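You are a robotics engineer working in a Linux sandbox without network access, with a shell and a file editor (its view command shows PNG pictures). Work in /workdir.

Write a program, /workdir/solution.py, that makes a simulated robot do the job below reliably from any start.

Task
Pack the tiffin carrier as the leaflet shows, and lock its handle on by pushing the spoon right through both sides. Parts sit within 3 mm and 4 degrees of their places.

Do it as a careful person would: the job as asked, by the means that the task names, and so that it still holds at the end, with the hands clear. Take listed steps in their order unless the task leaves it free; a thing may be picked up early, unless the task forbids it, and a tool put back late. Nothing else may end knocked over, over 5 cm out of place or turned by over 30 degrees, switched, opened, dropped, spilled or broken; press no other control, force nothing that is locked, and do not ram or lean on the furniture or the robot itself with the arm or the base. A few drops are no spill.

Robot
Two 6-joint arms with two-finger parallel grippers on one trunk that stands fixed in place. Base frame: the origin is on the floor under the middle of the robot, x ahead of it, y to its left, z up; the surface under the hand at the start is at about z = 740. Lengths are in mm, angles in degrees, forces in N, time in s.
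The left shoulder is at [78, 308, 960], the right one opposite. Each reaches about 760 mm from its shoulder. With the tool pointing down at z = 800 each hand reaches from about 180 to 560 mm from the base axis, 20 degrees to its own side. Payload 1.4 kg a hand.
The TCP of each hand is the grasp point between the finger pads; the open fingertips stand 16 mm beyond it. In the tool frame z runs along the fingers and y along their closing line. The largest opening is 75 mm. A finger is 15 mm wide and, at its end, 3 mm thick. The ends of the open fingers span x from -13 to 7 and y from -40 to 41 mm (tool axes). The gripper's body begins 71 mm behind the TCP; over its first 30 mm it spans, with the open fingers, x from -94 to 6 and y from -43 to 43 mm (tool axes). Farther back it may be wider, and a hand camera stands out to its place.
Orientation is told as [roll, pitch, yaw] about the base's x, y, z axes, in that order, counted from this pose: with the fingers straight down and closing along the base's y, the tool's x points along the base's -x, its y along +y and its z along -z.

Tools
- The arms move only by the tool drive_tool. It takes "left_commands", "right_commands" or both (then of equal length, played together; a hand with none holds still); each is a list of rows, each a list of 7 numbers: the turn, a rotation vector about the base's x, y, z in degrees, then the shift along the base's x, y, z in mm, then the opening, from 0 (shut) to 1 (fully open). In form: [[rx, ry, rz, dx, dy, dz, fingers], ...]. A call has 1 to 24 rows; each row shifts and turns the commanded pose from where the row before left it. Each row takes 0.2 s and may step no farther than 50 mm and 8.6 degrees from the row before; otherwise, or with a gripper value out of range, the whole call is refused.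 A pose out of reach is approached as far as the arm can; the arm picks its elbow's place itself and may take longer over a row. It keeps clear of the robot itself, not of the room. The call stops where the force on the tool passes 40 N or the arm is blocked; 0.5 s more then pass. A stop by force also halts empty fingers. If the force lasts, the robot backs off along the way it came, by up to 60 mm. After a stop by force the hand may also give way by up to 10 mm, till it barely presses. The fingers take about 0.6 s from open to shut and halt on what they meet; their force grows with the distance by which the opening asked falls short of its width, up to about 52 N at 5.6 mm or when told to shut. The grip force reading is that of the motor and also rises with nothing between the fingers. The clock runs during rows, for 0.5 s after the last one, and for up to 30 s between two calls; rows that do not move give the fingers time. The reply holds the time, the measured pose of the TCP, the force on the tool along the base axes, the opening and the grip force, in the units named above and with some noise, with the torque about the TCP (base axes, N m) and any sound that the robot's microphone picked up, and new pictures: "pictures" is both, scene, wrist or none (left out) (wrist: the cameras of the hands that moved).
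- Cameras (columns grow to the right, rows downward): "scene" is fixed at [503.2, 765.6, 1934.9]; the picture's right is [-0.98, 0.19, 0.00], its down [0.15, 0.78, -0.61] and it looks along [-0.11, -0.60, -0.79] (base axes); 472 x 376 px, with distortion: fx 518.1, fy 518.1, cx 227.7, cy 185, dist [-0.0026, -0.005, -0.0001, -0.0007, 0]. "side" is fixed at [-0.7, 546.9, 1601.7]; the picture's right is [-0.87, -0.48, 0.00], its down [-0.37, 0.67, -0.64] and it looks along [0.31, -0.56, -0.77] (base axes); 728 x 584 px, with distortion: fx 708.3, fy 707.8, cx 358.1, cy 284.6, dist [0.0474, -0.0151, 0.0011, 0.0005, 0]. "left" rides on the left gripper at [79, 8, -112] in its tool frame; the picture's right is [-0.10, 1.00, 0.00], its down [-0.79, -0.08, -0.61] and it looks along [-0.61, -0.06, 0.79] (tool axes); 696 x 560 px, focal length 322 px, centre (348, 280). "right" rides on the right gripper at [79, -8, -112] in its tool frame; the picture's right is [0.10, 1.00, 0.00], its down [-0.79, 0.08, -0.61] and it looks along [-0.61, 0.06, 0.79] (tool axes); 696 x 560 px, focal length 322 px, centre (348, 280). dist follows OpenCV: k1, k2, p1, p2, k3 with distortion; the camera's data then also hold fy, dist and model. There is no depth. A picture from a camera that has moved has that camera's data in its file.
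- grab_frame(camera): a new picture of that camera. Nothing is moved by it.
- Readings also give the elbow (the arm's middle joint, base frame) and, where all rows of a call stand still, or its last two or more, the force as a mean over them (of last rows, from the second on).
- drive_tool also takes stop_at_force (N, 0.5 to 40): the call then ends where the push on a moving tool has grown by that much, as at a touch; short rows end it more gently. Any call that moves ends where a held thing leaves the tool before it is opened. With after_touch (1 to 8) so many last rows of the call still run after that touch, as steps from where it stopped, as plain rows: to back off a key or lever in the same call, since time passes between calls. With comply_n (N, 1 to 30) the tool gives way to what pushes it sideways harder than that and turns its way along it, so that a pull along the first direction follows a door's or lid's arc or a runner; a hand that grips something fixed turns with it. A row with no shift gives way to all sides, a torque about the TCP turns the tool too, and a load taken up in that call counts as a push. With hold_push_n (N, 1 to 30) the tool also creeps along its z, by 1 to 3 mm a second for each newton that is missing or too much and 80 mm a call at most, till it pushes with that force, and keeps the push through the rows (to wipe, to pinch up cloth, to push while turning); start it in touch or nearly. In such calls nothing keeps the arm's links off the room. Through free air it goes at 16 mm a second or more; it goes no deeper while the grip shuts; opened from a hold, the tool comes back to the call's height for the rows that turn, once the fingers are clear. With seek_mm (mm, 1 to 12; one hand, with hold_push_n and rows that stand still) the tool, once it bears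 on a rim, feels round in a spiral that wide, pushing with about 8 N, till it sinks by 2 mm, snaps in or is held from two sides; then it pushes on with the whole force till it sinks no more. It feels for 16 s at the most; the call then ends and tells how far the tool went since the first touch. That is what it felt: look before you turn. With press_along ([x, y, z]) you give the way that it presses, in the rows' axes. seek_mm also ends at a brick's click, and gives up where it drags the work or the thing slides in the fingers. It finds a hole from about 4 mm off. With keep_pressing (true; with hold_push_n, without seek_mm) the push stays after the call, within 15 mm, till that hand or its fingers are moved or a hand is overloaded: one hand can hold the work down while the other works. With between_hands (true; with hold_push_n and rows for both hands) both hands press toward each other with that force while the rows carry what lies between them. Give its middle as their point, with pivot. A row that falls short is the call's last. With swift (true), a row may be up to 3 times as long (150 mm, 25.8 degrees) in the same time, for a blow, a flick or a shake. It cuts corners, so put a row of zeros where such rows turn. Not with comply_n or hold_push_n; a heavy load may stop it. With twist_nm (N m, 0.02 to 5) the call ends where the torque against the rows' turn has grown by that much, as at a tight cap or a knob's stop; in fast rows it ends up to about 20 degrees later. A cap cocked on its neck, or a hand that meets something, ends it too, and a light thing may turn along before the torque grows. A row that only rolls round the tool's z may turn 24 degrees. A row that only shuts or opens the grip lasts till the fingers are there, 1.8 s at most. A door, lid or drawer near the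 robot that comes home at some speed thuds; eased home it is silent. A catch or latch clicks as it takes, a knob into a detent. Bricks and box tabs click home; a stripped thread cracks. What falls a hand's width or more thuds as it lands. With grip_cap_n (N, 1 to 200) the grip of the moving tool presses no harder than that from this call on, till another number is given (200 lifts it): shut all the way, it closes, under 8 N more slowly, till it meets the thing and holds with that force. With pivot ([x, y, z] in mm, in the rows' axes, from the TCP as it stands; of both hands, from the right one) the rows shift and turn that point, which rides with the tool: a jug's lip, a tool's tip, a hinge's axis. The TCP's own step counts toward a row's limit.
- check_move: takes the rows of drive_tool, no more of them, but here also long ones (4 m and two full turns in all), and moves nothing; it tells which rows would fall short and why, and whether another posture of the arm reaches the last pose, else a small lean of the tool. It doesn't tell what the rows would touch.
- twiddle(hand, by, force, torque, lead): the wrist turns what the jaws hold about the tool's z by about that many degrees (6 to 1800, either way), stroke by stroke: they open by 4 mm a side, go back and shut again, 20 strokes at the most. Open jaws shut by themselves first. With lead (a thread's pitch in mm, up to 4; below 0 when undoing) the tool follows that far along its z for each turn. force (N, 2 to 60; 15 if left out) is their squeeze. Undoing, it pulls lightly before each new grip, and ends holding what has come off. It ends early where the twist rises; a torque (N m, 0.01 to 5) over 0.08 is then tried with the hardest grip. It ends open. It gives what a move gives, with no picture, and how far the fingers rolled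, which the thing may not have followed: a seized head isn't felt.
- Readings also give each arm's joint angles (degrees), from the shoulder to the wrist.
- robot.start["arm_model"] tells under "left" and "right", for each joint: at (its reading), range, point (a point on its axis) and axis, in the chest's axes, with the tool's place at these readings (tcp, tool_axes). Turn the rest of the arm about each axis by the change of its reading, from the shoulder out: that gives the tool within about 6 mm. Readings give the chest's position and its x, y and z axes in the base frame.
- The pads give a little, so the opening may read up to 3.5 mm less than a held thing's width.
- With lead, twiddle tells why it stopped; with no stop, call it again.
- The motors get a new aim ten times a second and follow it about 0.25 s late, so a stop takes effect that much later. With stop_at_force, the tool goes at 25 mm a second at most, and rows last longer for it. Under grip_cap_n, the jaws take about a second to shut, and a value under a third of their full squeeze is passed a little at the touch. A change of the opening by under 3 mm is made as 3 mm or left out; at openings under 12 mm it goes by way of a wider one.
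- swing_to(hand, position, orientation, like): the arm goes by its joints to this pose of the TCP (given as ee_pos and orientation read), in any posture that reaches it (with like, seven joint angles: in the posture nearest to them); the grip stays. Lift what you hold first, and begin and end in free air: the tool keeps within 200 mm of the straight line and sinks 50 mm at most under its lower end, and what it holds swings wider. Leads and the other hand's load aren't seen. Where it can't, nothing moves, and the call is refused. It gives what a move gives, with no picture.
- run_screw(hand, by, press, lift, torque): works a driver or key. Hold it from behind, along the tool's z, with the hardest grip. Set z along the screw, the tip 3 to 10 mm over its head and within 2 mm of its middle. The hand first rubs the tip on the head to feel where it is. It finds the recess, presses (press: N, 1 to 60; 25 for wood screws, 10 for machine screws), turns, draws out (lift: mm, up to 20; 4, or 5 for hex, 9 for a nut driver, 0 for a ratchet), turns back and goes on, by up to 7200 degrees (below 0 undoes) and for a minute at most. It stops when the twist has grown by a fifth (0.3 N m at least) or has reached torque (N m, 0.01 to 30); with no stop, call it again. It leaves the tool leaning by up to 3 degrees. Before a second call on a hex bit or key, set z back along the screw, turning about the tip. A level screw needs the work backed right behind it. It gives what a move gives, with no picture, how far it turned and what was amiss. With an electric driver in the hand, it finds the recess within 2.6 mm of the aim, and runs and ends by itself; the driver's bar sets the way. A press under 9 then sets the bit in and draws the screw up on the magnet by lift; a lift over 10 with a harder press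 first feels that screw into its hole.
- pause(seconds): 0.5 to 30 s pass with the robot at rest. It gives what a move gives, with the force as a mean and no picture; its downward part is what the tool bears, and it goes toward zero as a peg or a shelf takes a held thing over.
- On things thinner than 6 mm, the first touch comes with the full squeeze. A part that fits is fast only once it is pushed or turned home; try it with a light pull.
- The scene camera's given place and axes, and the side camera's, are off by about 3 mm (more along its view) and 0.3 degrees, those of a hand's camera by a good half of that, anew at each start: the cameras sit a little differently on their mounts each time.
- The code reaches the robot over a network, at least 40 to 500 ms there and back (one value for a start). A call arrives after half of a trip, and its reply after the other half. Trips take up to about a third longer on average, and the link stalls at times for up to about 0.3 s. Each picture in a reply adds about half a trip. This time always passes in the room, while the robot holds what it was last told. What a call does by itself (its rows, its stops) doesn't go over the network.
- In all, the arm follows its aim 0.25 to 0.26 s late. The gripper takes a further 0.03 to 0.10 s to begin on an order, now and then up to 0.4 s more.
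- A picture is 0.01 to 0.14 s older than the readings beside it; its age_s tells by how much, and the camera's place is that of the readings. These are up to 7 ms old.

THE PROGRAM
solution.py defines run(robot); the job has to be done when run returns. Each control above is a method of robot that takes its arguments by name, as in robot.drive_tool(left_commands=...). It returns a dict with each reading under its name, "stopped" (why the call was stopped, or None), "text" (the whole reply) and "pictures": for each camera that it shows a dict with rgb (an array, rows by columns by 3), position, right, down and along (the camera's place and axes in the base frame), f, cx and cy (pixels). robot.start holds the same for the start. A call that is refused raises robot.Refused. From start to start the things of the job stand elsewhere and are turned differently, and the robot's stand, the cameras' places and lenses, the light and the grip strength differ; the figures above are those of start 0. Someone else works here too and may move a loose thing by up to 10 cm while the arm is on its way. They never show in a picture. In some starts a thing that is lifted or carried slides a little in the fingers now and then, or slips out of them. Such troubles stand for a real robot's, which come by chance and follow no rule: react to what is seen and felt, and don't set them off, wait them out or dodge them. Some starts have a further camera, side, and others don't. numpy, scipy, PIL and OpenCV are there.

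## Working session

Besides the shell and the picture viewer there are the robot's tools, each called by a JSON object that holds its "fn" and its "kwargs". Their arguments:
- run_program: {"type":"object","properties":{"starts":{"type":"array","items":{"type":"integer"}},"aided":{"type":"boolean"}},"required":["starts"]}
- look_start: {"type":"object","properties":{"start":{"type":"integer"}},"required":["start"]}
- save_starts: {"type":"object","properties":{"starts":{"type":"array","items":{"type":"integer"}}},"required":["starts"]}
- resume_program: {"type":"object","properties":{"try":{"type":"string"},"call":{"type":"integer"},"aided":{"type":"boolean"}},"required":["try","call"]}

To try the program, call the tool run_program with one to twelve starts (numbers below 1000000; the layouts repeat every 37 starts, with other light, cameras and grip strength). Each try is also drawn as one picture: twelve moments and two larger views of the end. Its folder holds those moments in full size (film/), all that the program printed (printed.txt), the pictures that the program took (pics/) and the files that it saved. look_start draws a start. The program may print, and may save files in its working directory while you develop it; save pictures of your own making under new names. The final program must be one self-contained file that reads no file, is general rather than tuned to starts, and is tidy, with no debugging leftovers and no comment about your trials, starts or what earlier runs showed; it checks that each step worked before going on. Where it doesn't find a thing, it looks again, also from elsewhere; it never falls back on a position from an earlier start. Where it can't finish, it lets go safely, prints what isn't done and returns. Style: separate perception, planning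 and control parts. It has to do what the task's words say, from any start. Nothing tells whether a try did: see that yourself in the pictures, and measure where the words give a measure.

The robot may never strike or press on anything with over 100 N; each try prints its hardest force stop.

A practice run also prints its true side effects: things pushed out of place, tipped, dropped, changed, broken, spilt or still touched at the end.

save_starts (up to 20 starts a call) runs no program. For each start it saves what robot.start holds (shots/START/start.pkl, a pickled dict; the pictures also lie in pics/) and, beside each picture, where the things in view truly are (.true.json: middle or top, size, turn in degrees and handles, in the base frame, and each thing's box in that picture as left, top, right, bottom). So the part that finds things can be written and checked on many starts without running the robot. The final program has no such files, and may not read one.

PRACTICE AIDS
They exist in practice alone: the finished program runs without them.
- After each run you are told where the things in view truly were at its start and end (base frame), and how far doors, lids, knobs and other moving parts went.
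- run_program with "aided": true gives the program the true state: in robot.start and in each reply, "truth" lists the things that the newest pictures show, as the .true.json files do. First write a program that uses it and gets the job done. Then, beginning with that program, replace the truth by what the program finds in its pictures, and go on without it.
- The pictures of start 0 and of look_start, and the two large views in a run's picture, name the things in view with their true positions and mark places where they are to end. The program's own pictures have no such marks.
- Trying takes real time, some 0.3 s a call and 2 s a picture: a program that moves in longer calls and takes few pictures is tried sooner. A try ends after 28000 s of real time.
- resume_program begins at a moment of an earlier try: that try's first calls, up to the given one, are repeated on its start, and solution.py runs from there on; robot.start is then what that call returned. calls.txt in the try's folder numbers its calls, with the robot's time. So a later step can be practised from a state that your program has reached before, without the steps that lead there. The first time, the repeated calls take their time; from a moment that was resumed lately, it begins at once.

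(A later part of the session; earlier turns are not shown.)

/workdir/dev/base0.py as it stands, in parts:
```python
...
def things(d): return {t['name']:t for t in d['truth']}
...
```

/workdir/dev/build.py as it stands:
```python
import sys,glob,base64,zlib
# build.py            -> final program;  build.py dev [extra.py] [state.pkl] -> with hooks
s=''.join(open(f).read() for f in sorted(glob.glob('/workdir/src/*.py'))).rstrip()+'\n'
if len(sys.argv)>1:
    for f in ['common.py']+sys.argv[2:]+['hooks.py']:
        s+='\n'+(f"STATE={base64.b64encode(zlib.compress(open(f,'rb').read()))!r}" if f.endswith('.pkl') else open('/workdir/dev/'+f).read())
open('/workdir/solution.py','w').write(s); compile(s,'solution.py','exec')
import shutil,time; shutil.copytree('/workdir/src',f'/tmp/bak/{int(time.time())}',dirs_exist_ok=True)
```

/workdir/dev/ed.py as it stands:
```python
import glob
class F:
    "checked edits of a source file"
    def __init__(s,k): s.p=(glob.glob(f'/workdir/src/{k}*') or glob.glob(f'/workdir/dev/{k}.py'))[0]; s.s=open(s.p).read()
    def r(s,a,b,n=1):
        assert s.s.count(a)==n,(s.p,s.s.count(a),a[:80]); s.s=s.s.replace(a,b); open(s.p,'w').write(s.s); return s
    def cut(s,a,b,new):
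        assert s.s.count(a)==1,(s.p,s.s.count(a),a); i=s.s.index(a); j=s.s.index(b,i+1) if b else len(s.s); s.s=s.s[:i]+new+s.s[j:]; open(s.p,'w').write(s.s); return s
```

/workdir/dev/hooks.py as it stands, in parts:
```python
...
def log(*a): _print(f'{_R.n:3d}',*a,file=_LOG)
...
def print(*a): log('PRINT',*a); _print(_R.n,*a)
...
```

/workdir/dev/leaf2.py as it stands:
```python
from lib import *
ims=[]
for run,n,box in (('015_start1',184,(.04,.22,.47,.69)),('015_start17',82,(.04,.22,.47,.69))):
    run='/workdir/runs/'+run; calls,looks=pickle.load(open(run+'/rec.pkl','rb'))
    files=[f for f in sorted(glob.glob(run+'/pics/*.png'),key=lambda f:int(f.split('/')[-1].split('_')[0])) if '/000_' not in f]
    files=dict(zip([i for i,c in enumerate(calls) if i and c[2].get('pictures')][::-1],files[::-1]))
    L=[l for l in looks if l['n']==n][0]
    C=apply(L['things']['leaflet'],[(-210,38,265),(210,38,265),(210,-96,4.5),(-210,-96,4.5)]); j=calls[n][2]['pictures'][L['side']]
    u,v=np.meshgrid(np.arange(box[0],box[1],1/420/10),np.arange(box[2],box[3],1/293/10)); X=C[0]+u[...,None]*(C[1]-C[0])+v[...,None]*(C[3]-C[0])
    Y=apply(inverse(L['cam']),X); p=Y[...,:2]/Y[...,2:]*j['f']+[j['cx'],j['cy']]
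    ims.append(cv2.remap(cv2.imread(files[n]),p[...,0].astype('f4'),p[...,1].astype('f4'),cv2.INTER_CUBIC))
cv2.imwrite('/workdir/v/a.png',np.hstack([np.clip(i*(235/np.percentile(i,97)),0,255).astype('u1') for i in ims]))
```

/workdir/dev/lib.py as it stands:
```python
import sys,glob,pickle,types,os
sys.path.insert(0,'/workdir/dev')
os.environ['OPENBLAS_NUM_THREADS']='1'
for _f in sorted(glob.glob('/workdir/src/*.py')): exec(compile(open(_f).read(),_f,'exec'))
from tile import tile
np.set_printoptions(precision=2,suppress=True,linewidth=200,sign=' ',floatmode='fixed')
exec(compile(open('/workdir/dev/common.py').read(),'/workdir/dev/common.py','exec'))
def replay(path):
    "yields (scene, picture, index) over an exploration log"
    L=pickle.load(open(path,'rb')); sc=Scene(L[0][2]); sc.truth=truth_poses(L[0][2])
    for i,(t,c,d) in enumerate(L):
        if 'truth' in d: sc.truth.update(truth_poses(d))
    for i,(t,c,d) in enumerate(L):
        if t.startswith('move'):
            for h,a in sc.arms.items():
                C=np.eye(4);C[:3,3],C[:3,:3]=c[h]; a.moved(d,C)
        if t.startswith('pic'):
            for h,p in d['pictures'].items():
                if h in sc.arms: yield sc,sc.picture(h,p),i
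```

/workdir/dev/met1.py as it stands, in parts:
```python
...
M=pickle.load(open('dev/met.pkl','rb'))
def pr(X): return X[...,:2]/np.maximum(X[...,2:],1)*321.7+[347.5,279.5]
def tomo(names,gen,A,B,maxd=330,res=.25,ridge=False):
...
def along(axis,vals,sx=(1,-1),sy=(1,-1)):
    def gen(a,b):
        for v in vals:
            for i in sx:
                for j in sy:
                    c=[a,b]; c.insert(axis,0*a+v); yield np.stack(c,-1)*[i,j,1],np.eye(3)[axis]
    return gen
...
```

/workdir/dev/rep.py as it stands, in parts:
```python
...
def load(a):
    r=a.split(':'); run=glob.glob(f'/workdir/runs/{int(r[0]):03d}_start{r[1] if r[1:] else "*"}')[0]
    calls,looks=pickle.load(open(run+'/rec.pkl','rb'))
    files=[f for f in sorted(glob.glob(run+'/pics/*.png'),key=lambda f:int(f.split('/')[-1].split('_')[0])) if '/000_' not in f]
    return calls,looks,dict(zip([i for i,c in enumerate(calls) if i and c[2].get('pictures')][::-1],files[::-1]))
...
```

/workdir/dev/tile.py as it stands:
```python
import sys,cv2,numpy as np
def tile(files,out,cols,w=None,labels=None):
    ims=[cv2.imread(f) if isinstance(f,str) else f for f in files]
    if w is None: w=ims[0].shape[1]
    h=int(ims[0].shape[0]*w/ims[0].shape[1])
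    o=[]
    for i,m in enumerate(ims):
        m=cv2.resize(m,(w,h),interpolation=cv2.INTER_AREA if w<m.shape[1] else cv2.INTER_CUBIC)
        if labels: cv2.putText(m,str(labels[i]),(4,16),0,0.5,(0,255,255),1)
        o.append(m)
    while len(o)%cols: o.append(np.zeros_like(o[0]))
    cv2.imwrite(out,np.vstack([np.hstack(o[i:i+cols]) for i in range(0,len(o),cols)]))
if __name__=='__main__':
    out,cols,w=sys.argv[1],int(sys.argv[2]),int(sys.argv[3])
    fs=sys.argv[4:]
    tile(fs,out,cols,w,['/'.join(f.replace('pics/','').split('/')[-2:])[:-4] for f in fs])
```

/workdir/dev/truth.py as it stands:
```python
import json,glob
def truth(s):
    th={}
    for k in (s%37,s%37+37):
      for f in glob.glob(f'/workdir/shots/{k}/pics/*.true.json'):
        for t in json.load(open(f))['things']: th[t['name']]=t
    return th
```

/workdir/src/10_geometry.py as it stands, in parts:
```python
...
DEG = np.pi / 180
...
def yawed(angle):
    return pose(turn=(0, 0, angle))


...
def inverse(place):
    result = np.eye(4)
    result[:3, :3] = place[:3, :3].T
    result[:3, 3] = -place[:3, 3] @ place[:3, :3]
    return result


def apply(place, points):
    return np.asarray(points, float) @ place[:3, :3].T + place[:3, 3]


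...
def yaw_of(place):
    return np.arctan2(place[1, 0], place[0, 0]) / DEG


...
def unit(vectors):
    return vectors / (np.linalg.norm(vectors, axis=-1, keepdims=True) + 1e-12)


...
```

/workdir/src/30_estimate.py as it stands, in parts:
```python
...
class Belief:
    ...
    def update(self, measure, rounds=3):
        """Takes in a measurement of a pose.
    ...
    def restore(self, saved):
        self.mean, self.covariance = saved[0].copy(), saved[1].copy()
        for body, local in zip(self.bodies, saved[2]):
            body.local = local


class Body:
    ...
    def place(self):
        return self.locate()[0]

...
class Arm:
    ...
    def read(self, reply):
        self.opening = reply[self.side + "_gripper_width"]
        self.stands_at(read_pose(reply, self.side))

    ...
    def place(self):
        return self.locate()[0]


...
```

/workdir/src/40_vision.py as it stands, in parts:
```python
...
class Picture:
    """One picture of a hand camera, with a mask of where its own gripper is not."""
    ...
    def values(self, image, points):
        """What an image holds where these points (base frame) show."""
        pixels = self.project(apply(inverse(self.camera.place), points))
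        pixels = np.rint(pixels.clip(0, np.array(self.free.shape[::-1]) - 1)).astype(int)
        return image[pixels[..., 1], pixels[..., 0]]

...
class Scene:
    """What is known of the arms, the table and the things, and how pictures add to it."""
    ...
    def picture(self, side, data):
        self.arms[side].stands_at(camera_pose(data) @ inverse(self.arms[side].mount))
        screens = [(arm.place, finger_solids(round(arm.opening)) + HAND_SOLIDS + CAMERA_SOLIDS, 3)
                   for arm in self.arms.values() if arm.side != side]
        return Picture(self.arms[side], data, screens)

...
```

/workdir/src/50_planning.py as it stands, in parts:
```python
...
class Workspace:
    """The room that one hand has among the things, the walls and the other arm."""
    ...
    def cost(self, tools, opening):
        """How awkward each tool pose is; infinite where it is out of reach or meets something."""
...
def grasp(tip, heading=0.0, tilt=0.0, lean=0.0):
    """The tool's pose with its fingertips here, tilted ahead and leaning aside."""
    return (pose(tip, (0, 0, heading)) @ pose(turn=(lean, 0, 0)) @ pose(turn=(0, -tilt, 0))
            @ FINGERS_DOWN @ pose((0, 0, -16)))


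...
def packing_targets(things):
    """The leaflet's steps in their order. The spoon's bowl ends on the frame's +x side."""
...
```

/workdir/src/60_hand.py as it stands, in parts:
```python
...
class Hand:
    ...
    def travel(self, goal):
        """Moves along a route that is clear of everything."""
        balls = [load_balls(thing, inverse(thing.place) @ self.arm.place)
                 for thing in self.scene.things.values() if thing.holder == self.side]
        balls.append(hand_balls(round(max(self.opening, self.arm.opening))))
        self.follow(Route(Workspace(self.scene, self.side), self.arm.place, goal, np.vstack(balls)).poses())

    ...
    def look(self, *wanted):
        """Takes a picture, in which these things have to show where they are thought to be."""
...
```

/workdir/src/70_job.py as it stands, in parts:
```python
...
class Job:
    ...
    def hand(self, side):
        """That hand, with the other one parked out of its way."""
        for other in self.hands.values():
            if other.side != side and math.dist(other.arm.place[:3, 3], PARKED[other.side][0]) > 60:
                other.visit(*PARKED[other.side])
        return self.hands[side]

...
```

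```bash
cd /workdir && cat > dev/x2.py <<'E'
ATTEMPTS=3
def leaf(job,u,v):
    sc=job.scene; X=apply(job.things['leaflet'].place,(u,-96+134*v,4.5+260*v)); best=None
    for side in job.hands:
        W=Workspace(sc,side,list(sc.arms.values()))
        for d,az,el in itertools.product((200,230,260),(-25,0,25),(25,35,45)):
            eye=X+d*np.array([-np.cos(el*DEG)*np.cos(az*DEG),-np.cos(el*DEG)*np.sin(az*DEG),np.sin(el*DEG)])
            G=grasp((0,0,0),az,90-el-16); G[:3,3]=eye-G[:3,:3]@[79,0,-112]
            c=W.cost(G[None],75)[0]+d/5+abs(az)/10+el/5
            if best is None or c<best[0]: best=c,side,G
    h=job.hand(best[1]); h.opening=75; h.travel(best[2]); h.look(); log('LEAF',best[0])
_sv=Job.survey
def _s2(job):
    _sv(job)
    with contextlib.suppress(Trouble): leaf(job,-155,.42)
Job.survey=_s2
E
python3 dev/build.py dev x2.py && timeout 200 python3 dev/mock.py 21 5; grep -h LEAF /tmp/mock/{21,5}/log.txt
```

```text
21 cpu12 sim426 p94 fr:r20 ri:r32 sp:r27 be:r30 em:r20 pi:r58 cu:r31 li:r22 ha:r38 sp:r25 
5 cpu11 sim447 p101 li:r25 fr:l28 ri:l28 sp:r25 be:l24 em:r21 pi:r36 cu:r45 li:r27 ha:l26 sp:r32 
 17 LEAF 49.26929353344129
 17 LEAF 57.509145741467776
```

{"fn": "run_program", "kwargs": {"starts": [21,5], "aided": true}}

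```text
start 21: the program ran to its end; ended at 376 s after 193 calls; force stops 0; side effects: tf pickle is still touched; picture: runs/016_start21/film.png
truly, at the start (base frame, mm): tiffin frame middle [438.0, -68.0, 846.0], turned -85.0 degrees; rice tin middle [343.0, 180.0, 762.0], turned -118.0 degrees; spinach tin middle [299.0, -205.0, 762.0], turned 179.0 degrees; bean tin middle [520.0, 89.0, 762.0], turned 105.0 degrees; empty tin middle [443.0, -308.0, 762.0], turned 15.0 degrees; curd cup middle [317.0, -305.0, 753.0], turned -2.0 degrees; pickle cup middle [266.0, -379.0, 753.0], turned 92.0 degrees; tiffin lid middle [277.0, -15.0, 753.0], turned 50.0 degrees; tiffin handle middle [536.0, 217.0, 774.0], turned 19.0 degrees; locking spoon middle [556.0, -127.0, 760.0], turned -90.0 degrees; spoon rest middle [556.0, -114.0, 750.0], turned -90.0 degrees
truly, at the end (base frame, mm): tiffin frame middle [431.0, -70.0, 846.0], turned -123.0 degrees; rice tin middle [431.0, -70.0, 770.0], turned -169.0 degrees; spinach tin middle [430.0, -70.0, 809.0], turned 176.0 degrees; bean tin middle [429.0, -71.0, 848.0], turned 85.0 degrees; empty tin middle [428.0, -71.0, 887.0], turned 80.0 degrees; curd cup middle [317.0, -305.0, 753.0], turned -2.0 degrees; pickle cup middle [415.0, -91.0, 893.0], turned -122.0 degrees; tiffin lid middle [277.0, -15.0, 753.0], turned 50.0 degrees; tiffin handle middle [536.0, 217.0, 774.0], turned 19.0 degrees; locking spoon middle [556.0, -127.0, 760.0], turned -90.0 degrees; spoon rest middle [556.0, -114.0, 750.0], turned -90.0 degrees; tiffin leaflet middle [716.0, -76.0, 873.0], turned -93.0 degrees
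182 Trying again: the pickle cup is not where it was.
188 Trying again: the pickle cup is not where it was.
193 Trying again: the pickle cup is not where it was.
<run_path>.Trouble: the pickle cup would not go into its place

start 5: the program ran to its end; ended at 528 s after 238 calls; force stops 0; side effects: tf pickle is still touched; picture: runs/016_start5/film.png
truly, at the start (base frame, mm): tiffin frame middle [526.0, 7.0, 846.0], turned -90.0 degrees; rice tin middle [391.0, 207.0, 762.0], turned 43.0 degrees; spinach tin middle [325.0, -139.0, 762.0], turned 176.0 degrees; bean tin middle [542.0, 154.0, 762.0], turned -88.0 degrees; empty tin middle [492.0, -156.0, 762.0], turned 129.0 degrees; curd cup middle [561.0, -333.0, 753.0], turned 152.0 degrees; pickle cup middle [365.0, -278.0, 753.0], turned -45.0 degrees; tiffin lid middle [383.0, 16.0, 753.0], turned -93.0 degrees; tiffin handle middle [568.0, 265.0, 774.0], turned -158.0 degrees; locking spoon middle [629.0, -136.0, 760.0], turned -95.0 degrees; spoon rest middle [630.0, -124.0, 750.0], turned -95.0 degrees
truly, at the end (base frame, mm): tiffin frame middle [415.0, -33.0, 846.0], turned -111.0 degrees; rice tin middle [415.0, -33.0, 770.0], turned 15.0 degrees; spinach tin middle [414.0, -33.0, 809.0], turned -175.0 degrees; bean tin middle [413.0, -34.0, 848.0], turned -121.0 degrees; empty tin middle [414.0, -34.0, 887.0], turned -173.0 degrees; curd cup middle [561.0, -333.0, 753.0], turned 152.0 degrees; pickle cup middle [404.0, -59.0, 888.0], turned 23.0 degrees; tiffin lid middle [345.0, 94.0, 753.0], turned -82.0 degrees; tiffin handle middle [568.0, 265.0, 774.0], turned -158.0 degrees; locking spoon middle [629.0, -136.0, 760.0], turned -95.0 degrees; spoon rest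 middle [630.0, -124.0, 750.0], turned -95.0 degrees; tiffin leaflet middle [775.0, -22.0, 873.0], turned -88.0 degrees
225 Trying again: the pickle cup is not where it was.
230 Trying again: the pickle cup is not where it was.
238 Trying again: the pickle cup is not where it was.
<run_path>.Trouble: the pickle cup would not go into its place
```

```bash
cd /workdir && W=130 dev/lg 16:21 172 182 'look|est|PLAN'; W=130 dev/lg 16:5 214 225 'look|est|PLAN'; cd dev; sed -i "s/^for run,n,box in .*/for run,n,box in (('016_start21',17,(.03,.23,.38,.69)),('016_start5',17,(.03,.23,.38,.69))):/; s#/420/10#/420/7#; s#/293/10#/293/7#" leaf2.py && python3 leaf2.py && mv ../v/a.png ../v/b.png; python3 view.py 16:21 3 450 174,pick,45,0,0,20 177,pick,75,0,0,20 182,pick,45,0,0,20
```

```text
175 look r pick 85 curd 82
175 pickle est [351.8 31.6 38.3] tilt 1.1 true [349.6 29.1 39] tilt 0 z [26 52] fr [431 -70] -123
175 PLAN pickle cup right 33 direct yaw 180 tilt 11 way [0 0 50] cpu 0
178 look r pick 65 empt 69 bean 56 lid 42 fram 56 hand 50 spoo 82 leaf 93
178 pickle est [25.6 -3.3 192.3] tilt 0.4 true [28.3 -3.1 194] tilt 1 z [180 207] fr [431 -70] -123
182 look r empt 53 bean 61 lid 73 fram 61 hand 38 spoo 83 leaf 96
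182 pickle est [24.8 -0.7 151.1] tilt 0.3 true [27.5 -0.1 153] tilt 1 z [139 166] fr [431 -70] -123
182 PLAN pickle cup right 25 direct yaw 180 tilt 11 way [0 0 50] cpu 0
218 look r pick 66 fram 45
218 pickle est [250.1 41.5 41.2] tilt 0.4 true [247.6 41.5 40] tilt 0 z [27 53] fr [415 -33] -111
218 PLAN pickle cup right 28 direct yaw 180 tilt 6 way [0 0 50] cpu 0
220 look r pick 34 empt 72 lid 65 fram 51 rest 78 spoo 78 leaf 58
220 pickle est [24.5 -3.5 191.2] tilt 1 true [23.5 -2.7 190] tilt 1 z [177 204] fr [415 -33] -111
225 look r empt 48 bean 53 lid 64 fram 56 rest 76 spoo 83 leaf 64
225 pickle est [25.2 1.3 151.2] tilt 0.2 true [24.9 2.1 151] tilt 1 z [138 164] fr [415 -33] -111
225 PLAN pickle cup right 22 direct yaw 180 tilt 6 way [0 0 50] cpu 0
```

View /workdir/v/a.png

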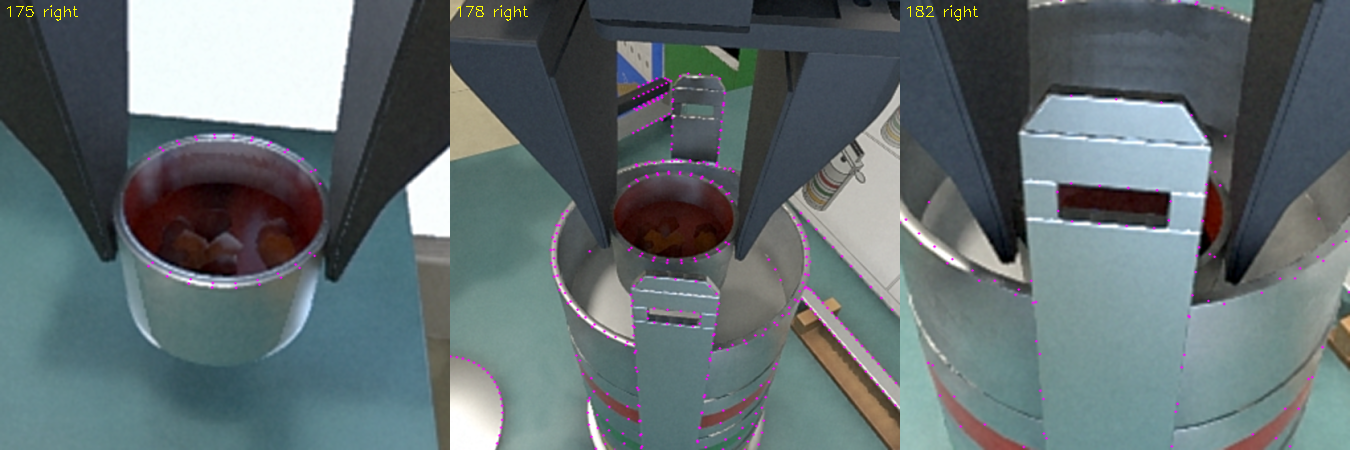

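View /workdir/v/b.png

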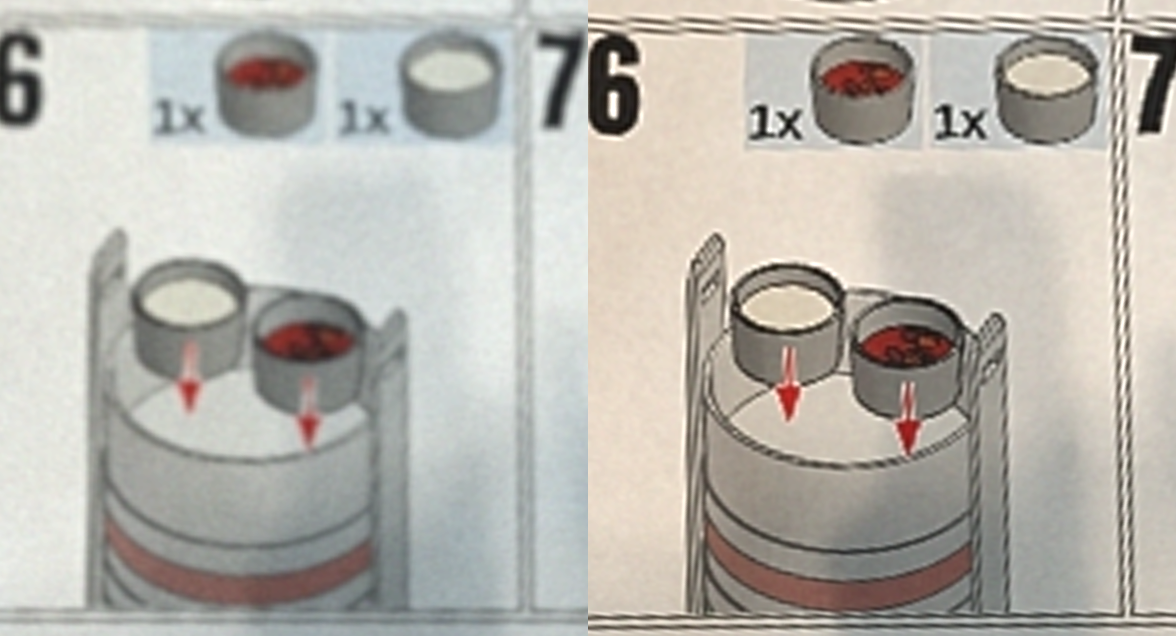

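```bash
cd /workdir && cat > dev/rp.py <<'E'
"rp.py RUN:start...: replays the recorded perception with the present source; prints the errors near the stack"
from lib import *
from multiprocessing import Pool
import base64,zlib
def events(r,stop=9999):
    r=r.split(':'); run=f"/workdir/runs/{int(r[0]):03d}_start{r[1]}"
    calls,looks=pickle.load(open(run+'/rec.pkl','rb')); EV,ST=pickle.load(open(run+'/ev.pkl','rb')); sc=Scene(calls[0][2]); pics={}; raw={l['n']:l['raw'] for l in looks}
    if ST: restore(sc,pickle.loads(zlib.decompress(base64.b64decode(ST))))
    files=[f for f in sorted(glob.glob(run+'/pics/*.png'),key=lambda f:int(f.split('/')[-1].split('_')[0])) if '/000_' not in f]
    files=dict(zip([i for i,c in enumerate(calls) if i and c[2].get('pictures')][::-1],files[::-1]))
    def un(a):
        if isinstance(a,list): return [un(x) for x in a]
        if isinstance(a,tuple) and isinstance(a[0],str): return {'@t':sc.things,'@a':sc.arms,'@p':pics}[a[0]][a[1]]
        return a
    for n,o,name,a,k in EV:
        if n>stop: return
        o=un(o) or sc; res=None
        if name=='read': o.command,o.load,o.load_at=a; o.read(calls[n][2])
        elif name=='picture':
            pics[n]=sc.picture(a[0],{**calls[n][2]['pictures'][a[0]],'rgb':cv2.imread(files[n])[...,::-1].copy()}); pics.pop(sorted(pics)[0]) if len(pics)>9 else 0
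        else: res=getattr(o,name)(*un(a),**k)
        yield n,name,un(a),res,sc,raw.get(n)
def err(sc,raw,t):
    a,f,fr=raw.get(t.name),raw.get('frame'),sc.things['frame'].place
    y=yaw_of(fr)+(f['yaw']-yaw_of(fr)+90)%180-90; tr=apply(yawed(-y),np.array(a['centre'])-f['centre']+[0,0,106])
    return apply(inverse(fr)@t.place,(0,0,a['size'][2]/2))-tr,tr
def one(r):
    E=collections.defaultdict(list)
    for n,name,a,res,sc,raw in events(r):
        if name!='observe': continue
        ts=[t for t in sc.things.values() if t.holder] or [sc.things[k] for k in packing_targets(sc.things) if sc.things[k].parent][-1:]
        for t in ts:
            if t.name!='frame' and res[t.name]:
                e,tr=err(sc,raw,t)
                if np.hypot(*tr[:2])<(200 if t.name=='spoon' else 40) and math.dist(a[0].camera.place[:3,3],t.place[:3,3])<260: E[t.name[:4]+('^' if t.holder else '_')].append([*e,res[t.name]])
    A={k:np.mean(v,0) for k,v in E.items()}
    return f"{r} rms {np.sqrt(np.mean([v[:3]**2 for v in A.values()],0))} "+' '.join(f"{k}{v[0]:.1f},{v[1]:.1f},{v[2]:.1f}/{v[3]*100:.0f}" for k,v in A.items() if not os.environ.get('Q'))
if __name__=='__main__':
    for o in Pool(2).imap(one,sys.argv[1:]): print(o,flush=True)
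E
cd dev && python3 - <<'E'
from ed import F
F('common').cut('def resumed',None,'''def restore(sc,d):
    sc.belief.restore(d['b']); sc.table=d['table']
    for n,(f,p) in d['th'].items(): sc.things[n].found=f; sc.things[n].missing=not f; sc.things[n].parent=sc.arms.get(p) or sc.things.get(p)
    for s in sc.arms: vars(sc.arms[s]).update(d['arms'][s])
def resumed(robot):
    import pickle,base64,zlib
    d=pickle.loads(zlib.decompress(base64.b64decode(STATE))); robot.start=d['start']; robot.calls[0]=('start',{},d['start']); robot.last={**d['start'],**robot.last}; job=Job(robot)
    restore(job.scene,d)
    for s in job.hands: vars(job.hands[s]).update(d['hands'][s])
    return job
''')
E
time python3 rp.py 16:21 16:5; for s in 21 5; do W=95 ./lg 16:$s 40 215 'ease|est \[ ?-?[0-9]\.|DONE' | grep -B3 DONE | grep -v -e DONE -e '^--' | sed 's/ z \[.*//; s/\] \[.*/]/'; done
```

```text
16:21 rms [ 1.51  1.14  0.89] rice^0.0,1.6,-0.6/63 rice_2.0,-0.7,-0.3/79 spin^-0.2,0.5,-1.0/83 spin_-0.6,0.2,-0.8/72 bean^-2.0,2.6,-1.3/57 bean_-0.9,-0.1,0.0/71 empt^-2.5,1.2,-1.6/53 empt_-1.0,-0.2,-0.4/70 pick^-2.0,-0.5,-0.8/64
16:5 rms [ 1.45  0.72  0.59] rice^-0.7,1.5,0.2/58 rice_3.5,-0.9,0.0/76 spin^-1.0,0.1,-0.7/79 spin_1.7,-0.3,-0.4/71 bean^-0.0,0.2,0.4/87 bean_0.9,0.1,-0.5/83 empt^-0.8,-0.8,0.1/63 empt_0.5,-0.5,0.3/77 pick^0.9,-0.7,1.4/34
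 68 rice t est [-0.6 -0.3 39.3] tilt 0.2 true [-1.1 -1.9 40] tilt 0
 72 ease r [401 -26 798] err [1.1 -0.5 0.1]
 76 rice t est [1.2 -1.2 29.7] tilt 0.4 true [-0.8 -0.5 30] tilt 0
 96 spinac est [-1.8 -0.6 78.4] tilt 0.3 true [-1.7 -1.1 79] tilt 0
100 ease r [381 -61 838] err [-1.8 -1.7 -2.1]
104 spinac est [-0.1 -0.6 68.2] tilt 0.1 true [0.5 -0.8 69] tilt 0
124 bean t est [-1.6 -30.4 125.4] tilt 0.5 true [-0.4 -32.4 127] tilt 1
128 bean t est [-1.7 -1.5 115.2] tilt 0.3 true [-0 -3.6 116] tilt 1
132 ease r [401 -29 873] err [0 -1.5 -0.9]
153 ease r [441 -87 926] err [0.6 -1.6 0.3]
159 empty est [-0.5 -0 158] tilt 0.5 true [1.9 -1.1 160] tilt 1
160 ease r [382 -49 918] err [0 -0.1 -0.8]
 97 rice t est [-0.8 3.5 117] tilt 0.4 true [-0 2.2 117] tilt 1
100 ease r [366 9 797] err [-0.5 -0.3 0.4]
104 rice t est [2.3 -0.5 30.2] tilt 0 true [-1.3 0.4 30] tilt 0
127 spinac est [0.8 -0.4 79.1] tilt 0.5 true [2.2 -0.2 80] tilt 0
131 ease r [345 -39 838] err [2.6 0.3 2.1]
135 spinac est [3.2 -1.8 68.6] tilt 0.8 true [1.7 -1.5 69] tilt 0
146 ease l [476 168 784] err [-0.4 0.1 0.6]
155 ease l [300 30 886] err [-2.3 0.9 -0.3]
165 ease l [364 2 877] err [0.3 1.7 1]
181 ease r [459 -210 783] err [-0.5 -0.3 0.1]
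190 ease r [496 -101 925] err [2 -2.5 -0.6]
200 ease r [431 -75 916] err [1.3 0.5 0.5]
real	0m24.478s
user	0m44.826s
sys	0m0.472s
```

```bash
cd /workdir/dev && ./lg 16:5 40 104 'frame est' | cut -c1-12 | tr '\n' ' '; python3 view.py 16:5 3 600 76,frame,70,0,0,10 104,frame,70,0,0,20 225,frame,28,57,0,195
```

```text
 45 frame es  47 frame es  51 frame es  58 frame es  60 frame es  65 frame es  73 frame es 
```

View /workdir/v/a.png

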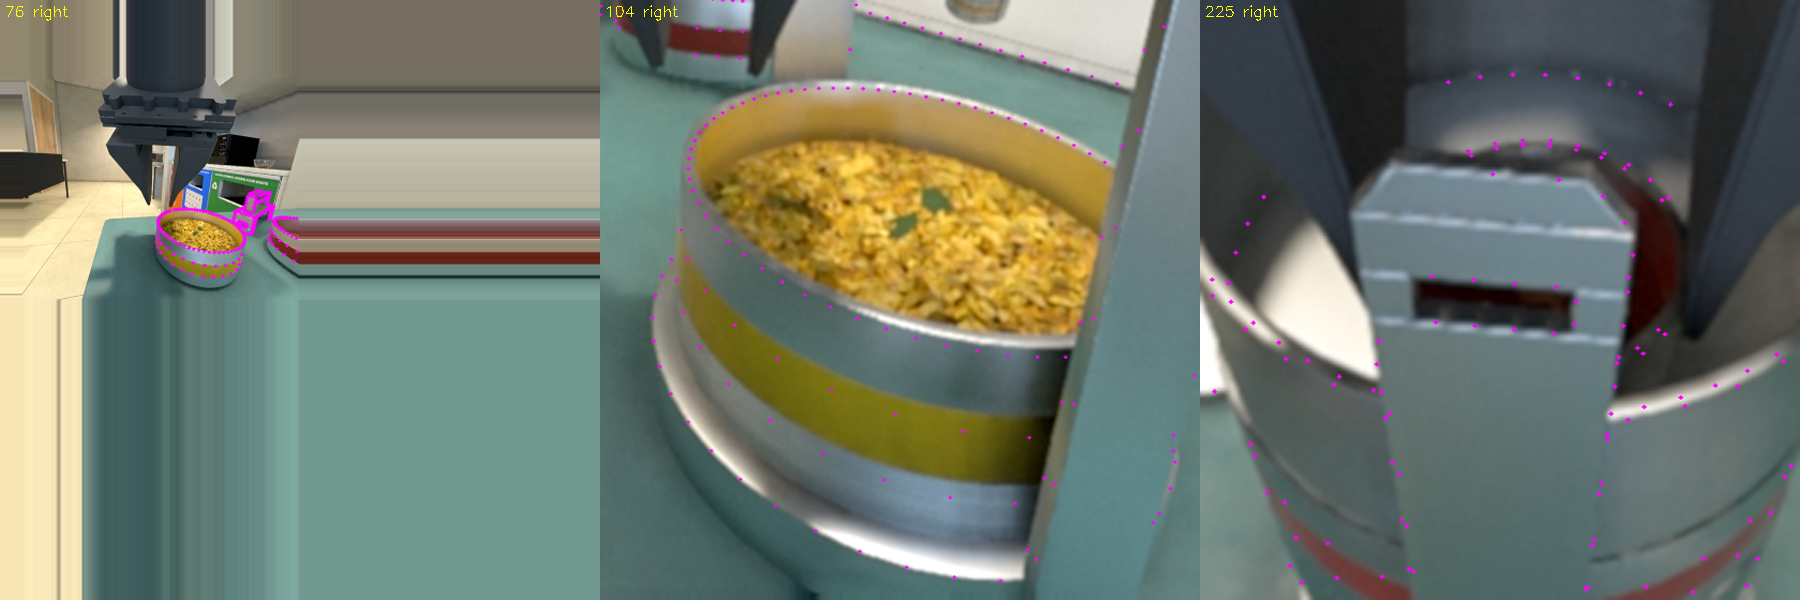

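```bash
cd /workdir/dev && W=150 ./lg 16:5 86 104 | sed 's/ z \[[^]]*\]//'; W=150 ./lg 16:21 67 76 | sed 's/ z \[[^]]*\]//'; python3 - <<'E'
from truth import truth
print({k:v['size'] for k,v in truth(0).items()})
E
cat met1.py
```

```text
 86 slide r [322 211 809] err [-0.2 -5 -6.3] [-1.3 0.5 -0.1] F [-0.5 -0.3 -5.2]
 87 look r rice 66 bean 60 hand? 19
 87 rice t est [-189.6 -120 41.5] tilt 1.2 true [-183.3 -131.5 43] tilt 1 fr [422 -24] -117
 87 PLAN rice tin right 20 direct yaw 155 tilt 40 way [0 -70 86] cpu 0.1
 88 travel r [297 37 877] err [-4 -3.9 -7.5] [-1.7 0.9 -0.4] F [2.5 4.5 -4.1]
 89 look r rice 50 lid 58 fram 57 spoo 37
 89 rice t est [7.1 -75.8 108] tilt 1.7 true [7.7 -76.9 108] tilt 2 fr [422 -24] -117
 93 ease r [303 40 877] err [-1.4 -0.8 -2.8] [-0.1 0.2 0.1] F [0.3 -0.7 -1.8]
 94 slide r [339 22 877] err [2.4 -0.8 0.9] [0.6 -0.1 -0.1] F [-2.2 -2.2 -2.1]
 95 look r rice 53 lid 54 fram 51 hand? 26
 95 rice t est [-2.2 -28 116] tilt 0.8 true [-1.6 -30 116] tilt 1 fr [422 -24] -117
 96 slide r [366 9 876] err [2.9 -1.1 0] [0.2 0.2 -0.2] F [-2.9 -1.9 -2.6]
 97 look r rice 64 lid 56 empt 61 bean 63 fram 48 hand 39
 97 rice t est [-0.8 3.5 117] tilt 0.4 true [-0 2.2 117] tilt 1 fr [422 -24] -117
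 98 slide r [366 9 799] err [1.3 -1 3.2] [0.4 -0.2 -0.2] F [1.5 0.6 -0.5]
 99 look r rice 61 lid 58 fram 48 hand 39
 99 rice t est [1.7 3.4 41.5] tilt 0.4 true [2.2 2.3 41] tilt 1 fr [422 -24] -117
100 ease r [366 9 797] err [-0.5 -0.3 0.4] [0.2 0.2 0.2] F [-2.3 -3.7 -2.2]
102 fingers r 17 -> 16.8 0
103 slide r [354 -1 833] err [1.4 -0.6 -2.1] [-0 -0.1 -0.1] F [2.4 2.9 -1.8]
104 look r rice 76 lid 58 empt 67 fram 55 rest 45 hand 35 spoo? 20
104 rice t est [2.3 -0.5 30.2] tilt 0 true [-1.3 0.4 30] tilt 0 fr [419 -26] -117
104 DONE rice tin t 230.6
 67 slide r [401 -27 800] err [-0.6 1 0] [-0.1 0 -0.3] F [-0.5 0.6 -1]
 68 look r lid 49 rice 65 bean 66 fram 54 hand? 30
 68 rice t est [-0.6 -0.3 39.3] tilt 0.2 true [-1.1 -1.9 40] tilt 0 fr [433 -71] -123
 72 ease r [401 -26 798] err [1.1 -0.5 0.1] [-0 0.3 -0.1] F [-1.3 -0.2 -3.3]
 74 fingers r 17 -> 16.5 0
 75 slide r [388 -36 833] err [0.7 -0.4 -0.2] [0 0 -0.1] F [2.5 0.4 -2.1]
 76 look r lid 49 rice 79 bean 55 fram 60 hand 48 spoo 41 leaf 83
 76 rice t est [1.2 -1.2 29.7] tilt 0.4 true [-0.8 -0.5 30] tilt 0 fr [431 -71] -123
 76 DONE rice tin t 154.9
 76 STAND [430 -68] -124 [11.6] None cpu 0
 76 PLAN spinach tin right 25 direct yaw 200 tilt 10 way [0 -70 16] cpu 0.2
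{'tiffin frame': [116.0, 114.0, 212.0], 'rice tin': [106.0, 106.0, 44.0], 'spinach tin': [106.0, 106.0, 44.0], 'bean tin': [106.0, 106.0, 44.0], 'empty tin': [106.0, 106.0, 44.0], 'curd cup': [43.0, 43.0, 26.0], 'pickle cup': [43.0, 43.0, 26.0], 'tiffin lid': [106.0, 106.0, 26.0], 'tiffin handle': [124.0, 32.0, 69.0], 'locking spoon': [182.0, 31.0, 8.0], 'spoon rest': [120.0, 36.0, 20.0], 'tiffin leaflet': [420.0, 193.0, 265.0]}
from lib import *
M=pickle.load(open('dev/met.pkl','rb'))
def pr(X): return X[...,:2]/np.maximum(X[...,2:],1)*321.7+[347.5,279.5]
def tomo(names,gen,A,B,maxd=330,res=.25,ridge=False):
    "gen(a,b) yields (points grid, tangent); mean edge strength over pictures"
    a,b=np.meshgrid(np.arange(*A,res),np.arange(*B,res)[::-1]); S=np.zeros(a.shape);W=S+1e-9
    for m in M:
        if 'g' not in m or True:
            g=None
        for n in names:
            T=m['rel'][n]
            for P,t in gen(a,b):
                X=apply(T,P); c=X[X.shape[0]//2,X.shape[1]//2]
                if not 30<c[2]<maxd: continue
                u0=pr(c)
                if not(0<u0[0]<696 and 0<u0[1]<420): continue
                if g is None: g=cv2.GaussianBlur(np.sqrt(m['rgb'].astype('f4')/255),(0,0),.5)
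                u=pr(X); nn=unit((pr(c+T[:3,:3]@t)-u0)[::-1]*[1,-1])
                e=np.linalg.norm(sample(g,u+.6*nn)-sample(g,u-.6*nn),axis=-1)
                if ridge: e=np.maximum(0,sample(g,u).min(-1)-(sample(g,u+2.5*nn).min(-1)+sample(g,u-2.5*nn).min(-1))/2)*.5
                w=sample(m['free'],u)*(200/c[2])**2; S+=w*e/(e+.08);W+=w
    S/=W; k=max(1,int(560/max(S.shape)))
    pk=np.argwhere((S>=cv2.dilate(S,np.ones((9,9))))&(S>np.percentile(S,80)))
    pk=sorted(pk,key=lambda p:-S[tuple(p)])[:9]
    print(names[0],[(float(a[tuple(p)]),float(b[tuple(p)]),round(float(S[tuple(p)]),2)) for p in pk])
    im=cv2.applyColorMap(cv2.resize((np.clip((S-S.min())/np.ptp(S),0,1)**1.5*255).astype('u1'),None,fx=k,fy=k,interpolation=cv2.INTER_CUBIC),cv2.COLORMAP_INFERNO)
    o=np.zeros((560,560,3),'u1'); o[:im.shape[0],:im.shape[1]]=im[:560,:560]
    for v in range(int(np.ceil(A[0]/5))*5,int(A[1]),5): x=int(((v-A[0])/res+.5)*k); cv2.line(o,(x,im.shape[0]-6),(x,im.shape[0]),(0,255,0)); cv2.putText(o,str(v),(x-8,im.shape[0]-10),0,.35,(0,255,0))
    for v in range(int(np.ceil(B[0]/5))*5,int(B[1]),5): y=int(((b.max()-v)/res+.5)*k); cv2.line(o,(0,y),(6,y),(0,255,0)); cv2.putText(o,str(v),(8,y+4),0,.35,(0,255,0))
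    return o
def rings(a,b):
    for t in np.linspace(0,2*np.pi,16,endpoint=False)+.2: yield np.stack([a*np.cos(t),a*np.sin(t),b],-1),np.array([-np.sin(t),np.cos(t),0])
def along(axis,vals,sx=(1,-1),sy=(1,-1)):
    def gen(a,b):
        for v in vals:
            for i in sx:
                for j in sy:
                    c=[a,b]; c.insert(axis,0*a+v); yield np.stack(c,-1)*[i,j,1],np.eye(3)[axis]
    return gen
if __name__=='__main__':
    ims=[tomo(['rice tin','bean tin','spinach tin'],rings,(35,65),(-2,50),260,.4),tomo(['empty tin'],rings,(35,65),(-2,50),res=.4),tomo(['pickle cup','curd cup'],rings,(5,30),(-2,30)),
     tomo(['lid'],rings,(0,56),(-2,30),res=.4),tomo(['frame'],rings,(40,65),(-2,20)),tomo(['rice tin','bean tin','spinach tin'],rings,(47,57),(38,48),260,.1,True)]
    tile(ims,'v/a.png',3,560,['full','empty','cup','lid','frame','rim'])
```

```bash
cd /workdir/dev && python3 - <<'E'
from ed import F
F('met1').r("M=pickle.load(open('dev/met.pkl','rb'))","""M=[]
for run in sorted(glob.glob('/workdir/runs/'+os.environ.get('RUNS','01[4-9]')+'_start*')):
    calls,looks=pickle.load(open(run+'/rec.pkl','rb')); sc=Scene(calls[0][2])
    files=[f for f in sorted(glob.glob(run+'/pics/*.png'),key=lambda f:int(f.split('/')[-1].split('_')[0])) if '/000_' not in f]
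    files=dict(zip([i for i,c in enumerate(calls) if i and c[2].get('pictures')][::-1],files[::-1]))
    for L in looks[6:]:
        arm=sc.arms[L['side']]; arm.opening=L['opening']; rgb=cv2.imread(files[L['n']])[...,::-1].copy()
        M.append(dict(rgb=rgb,free=Picture(arm,{**calls[L['n']][2]['pictures'][L['side']],'rgb':rgb},[]).free,rel={n:inverse(L['cam'])@p for n,p in L['things'].items() if (L['merits'].get(n) or 0)>.42}))""").r("            T=m['rel'][n]\n","            T=m['rel'].get(n)\n            if T is None: continue\n").r("ridge=False):","ridge=False,side=0):").r("                u0=pr(c)\n","                u0=pr(c)\n                if side and side*unit(P[len(P)//2,P.shape[1]//2,:2])@unit(inverse(T)[:2,3])<.5: continue\n").cut("if __name__",None,"")
E
cat > met2.py <<'E'
from met1 import *
ims=[tomo(['frame'],rings,(40,65),(-2,20),260,side=1),tomo(['frame'],rings,(40,65),(-2,20),300,side=-1),tomo(['frame'],along(2,[110,150,180]),(50,63),(6,18),200,.15),
tomo(['frame'],along(1,[3]),(48,66),(186,216),200,.15),tomo(['empty tin'],rings,(44,60),(34,50),200,.15,side=1),tomo(['empty tin'],rings,(44,60),(34,50),240,.15,side=-1),
tomo(['pickle cup','curd cup'],rings,(12,28),(16,32),220,.15,side=1),tomo(['pickle cup','curd cup'],rings,(12,28),(16,32),220,.15,side=-1)]
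tile(ims,'../v/a.png',4,420,['ring near','ring far','upright xy','slot xz','tin near','tin far','cup near','cup far'])
E
python3 met2.py | cut -c1-150
```

```text
frame [(56.5, 11.75, 0.43), (51.75, 7.0, 0.32), (56.75, -0.5, 0.28), (52.5, 14.25, 0.27), (49.5, 11.0, 0.26), (43.0, -0.5, 0.26), (44.5, 1.0, 0.26), (
frame [(49.25, 14.0, 0.26), (51.0, 11.75, 0.25), (50.5, 7.0, 0.25), (55.25, 9.75, 0.24), (55.75, 5.75, 0.24), (57.0, 5.25, 0.24), (47.0, 17.5, 0.24), 
frame [(57.949999999999925, 12.000000000000014, 0.49), (55.39999999999995, 12.150000000000015, 0.32), (56.899999999999935, 13.950000000000019, 0.27), 
frame [(57.899999999999906, 191.1000000000002, 0.59), (55.19999999999993, 211.80000000000098, 0.55), (57.59999999999991, 211.80000000000098, 0.55), (5
empty tin [(52.999999999999915, 43.59999999999991, 0.54), (50.749999999999936, 42.849999999999916, 0.47), (45.04999999999999, 35.04999999999999, 0.27)
empty tin [(52.69999999999992, 43.14999999999991, 0.68), (51.64999999999993, 42.39999999999992, 0.62)]
pickle cup [(19.350000000000016, 25.749999999999908, 0.64), (21.00000000000002, 25.44999999999991, 0.63), (21.75000000000002, 28.449999999999882, 0.55
pickle cup [(21.300000000000022, 25.299999999999912, 0.54), (18.900000000000016, 26.049999999999905, 0.51), (23.400000000000027, 21.09999999999995, 0.
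```

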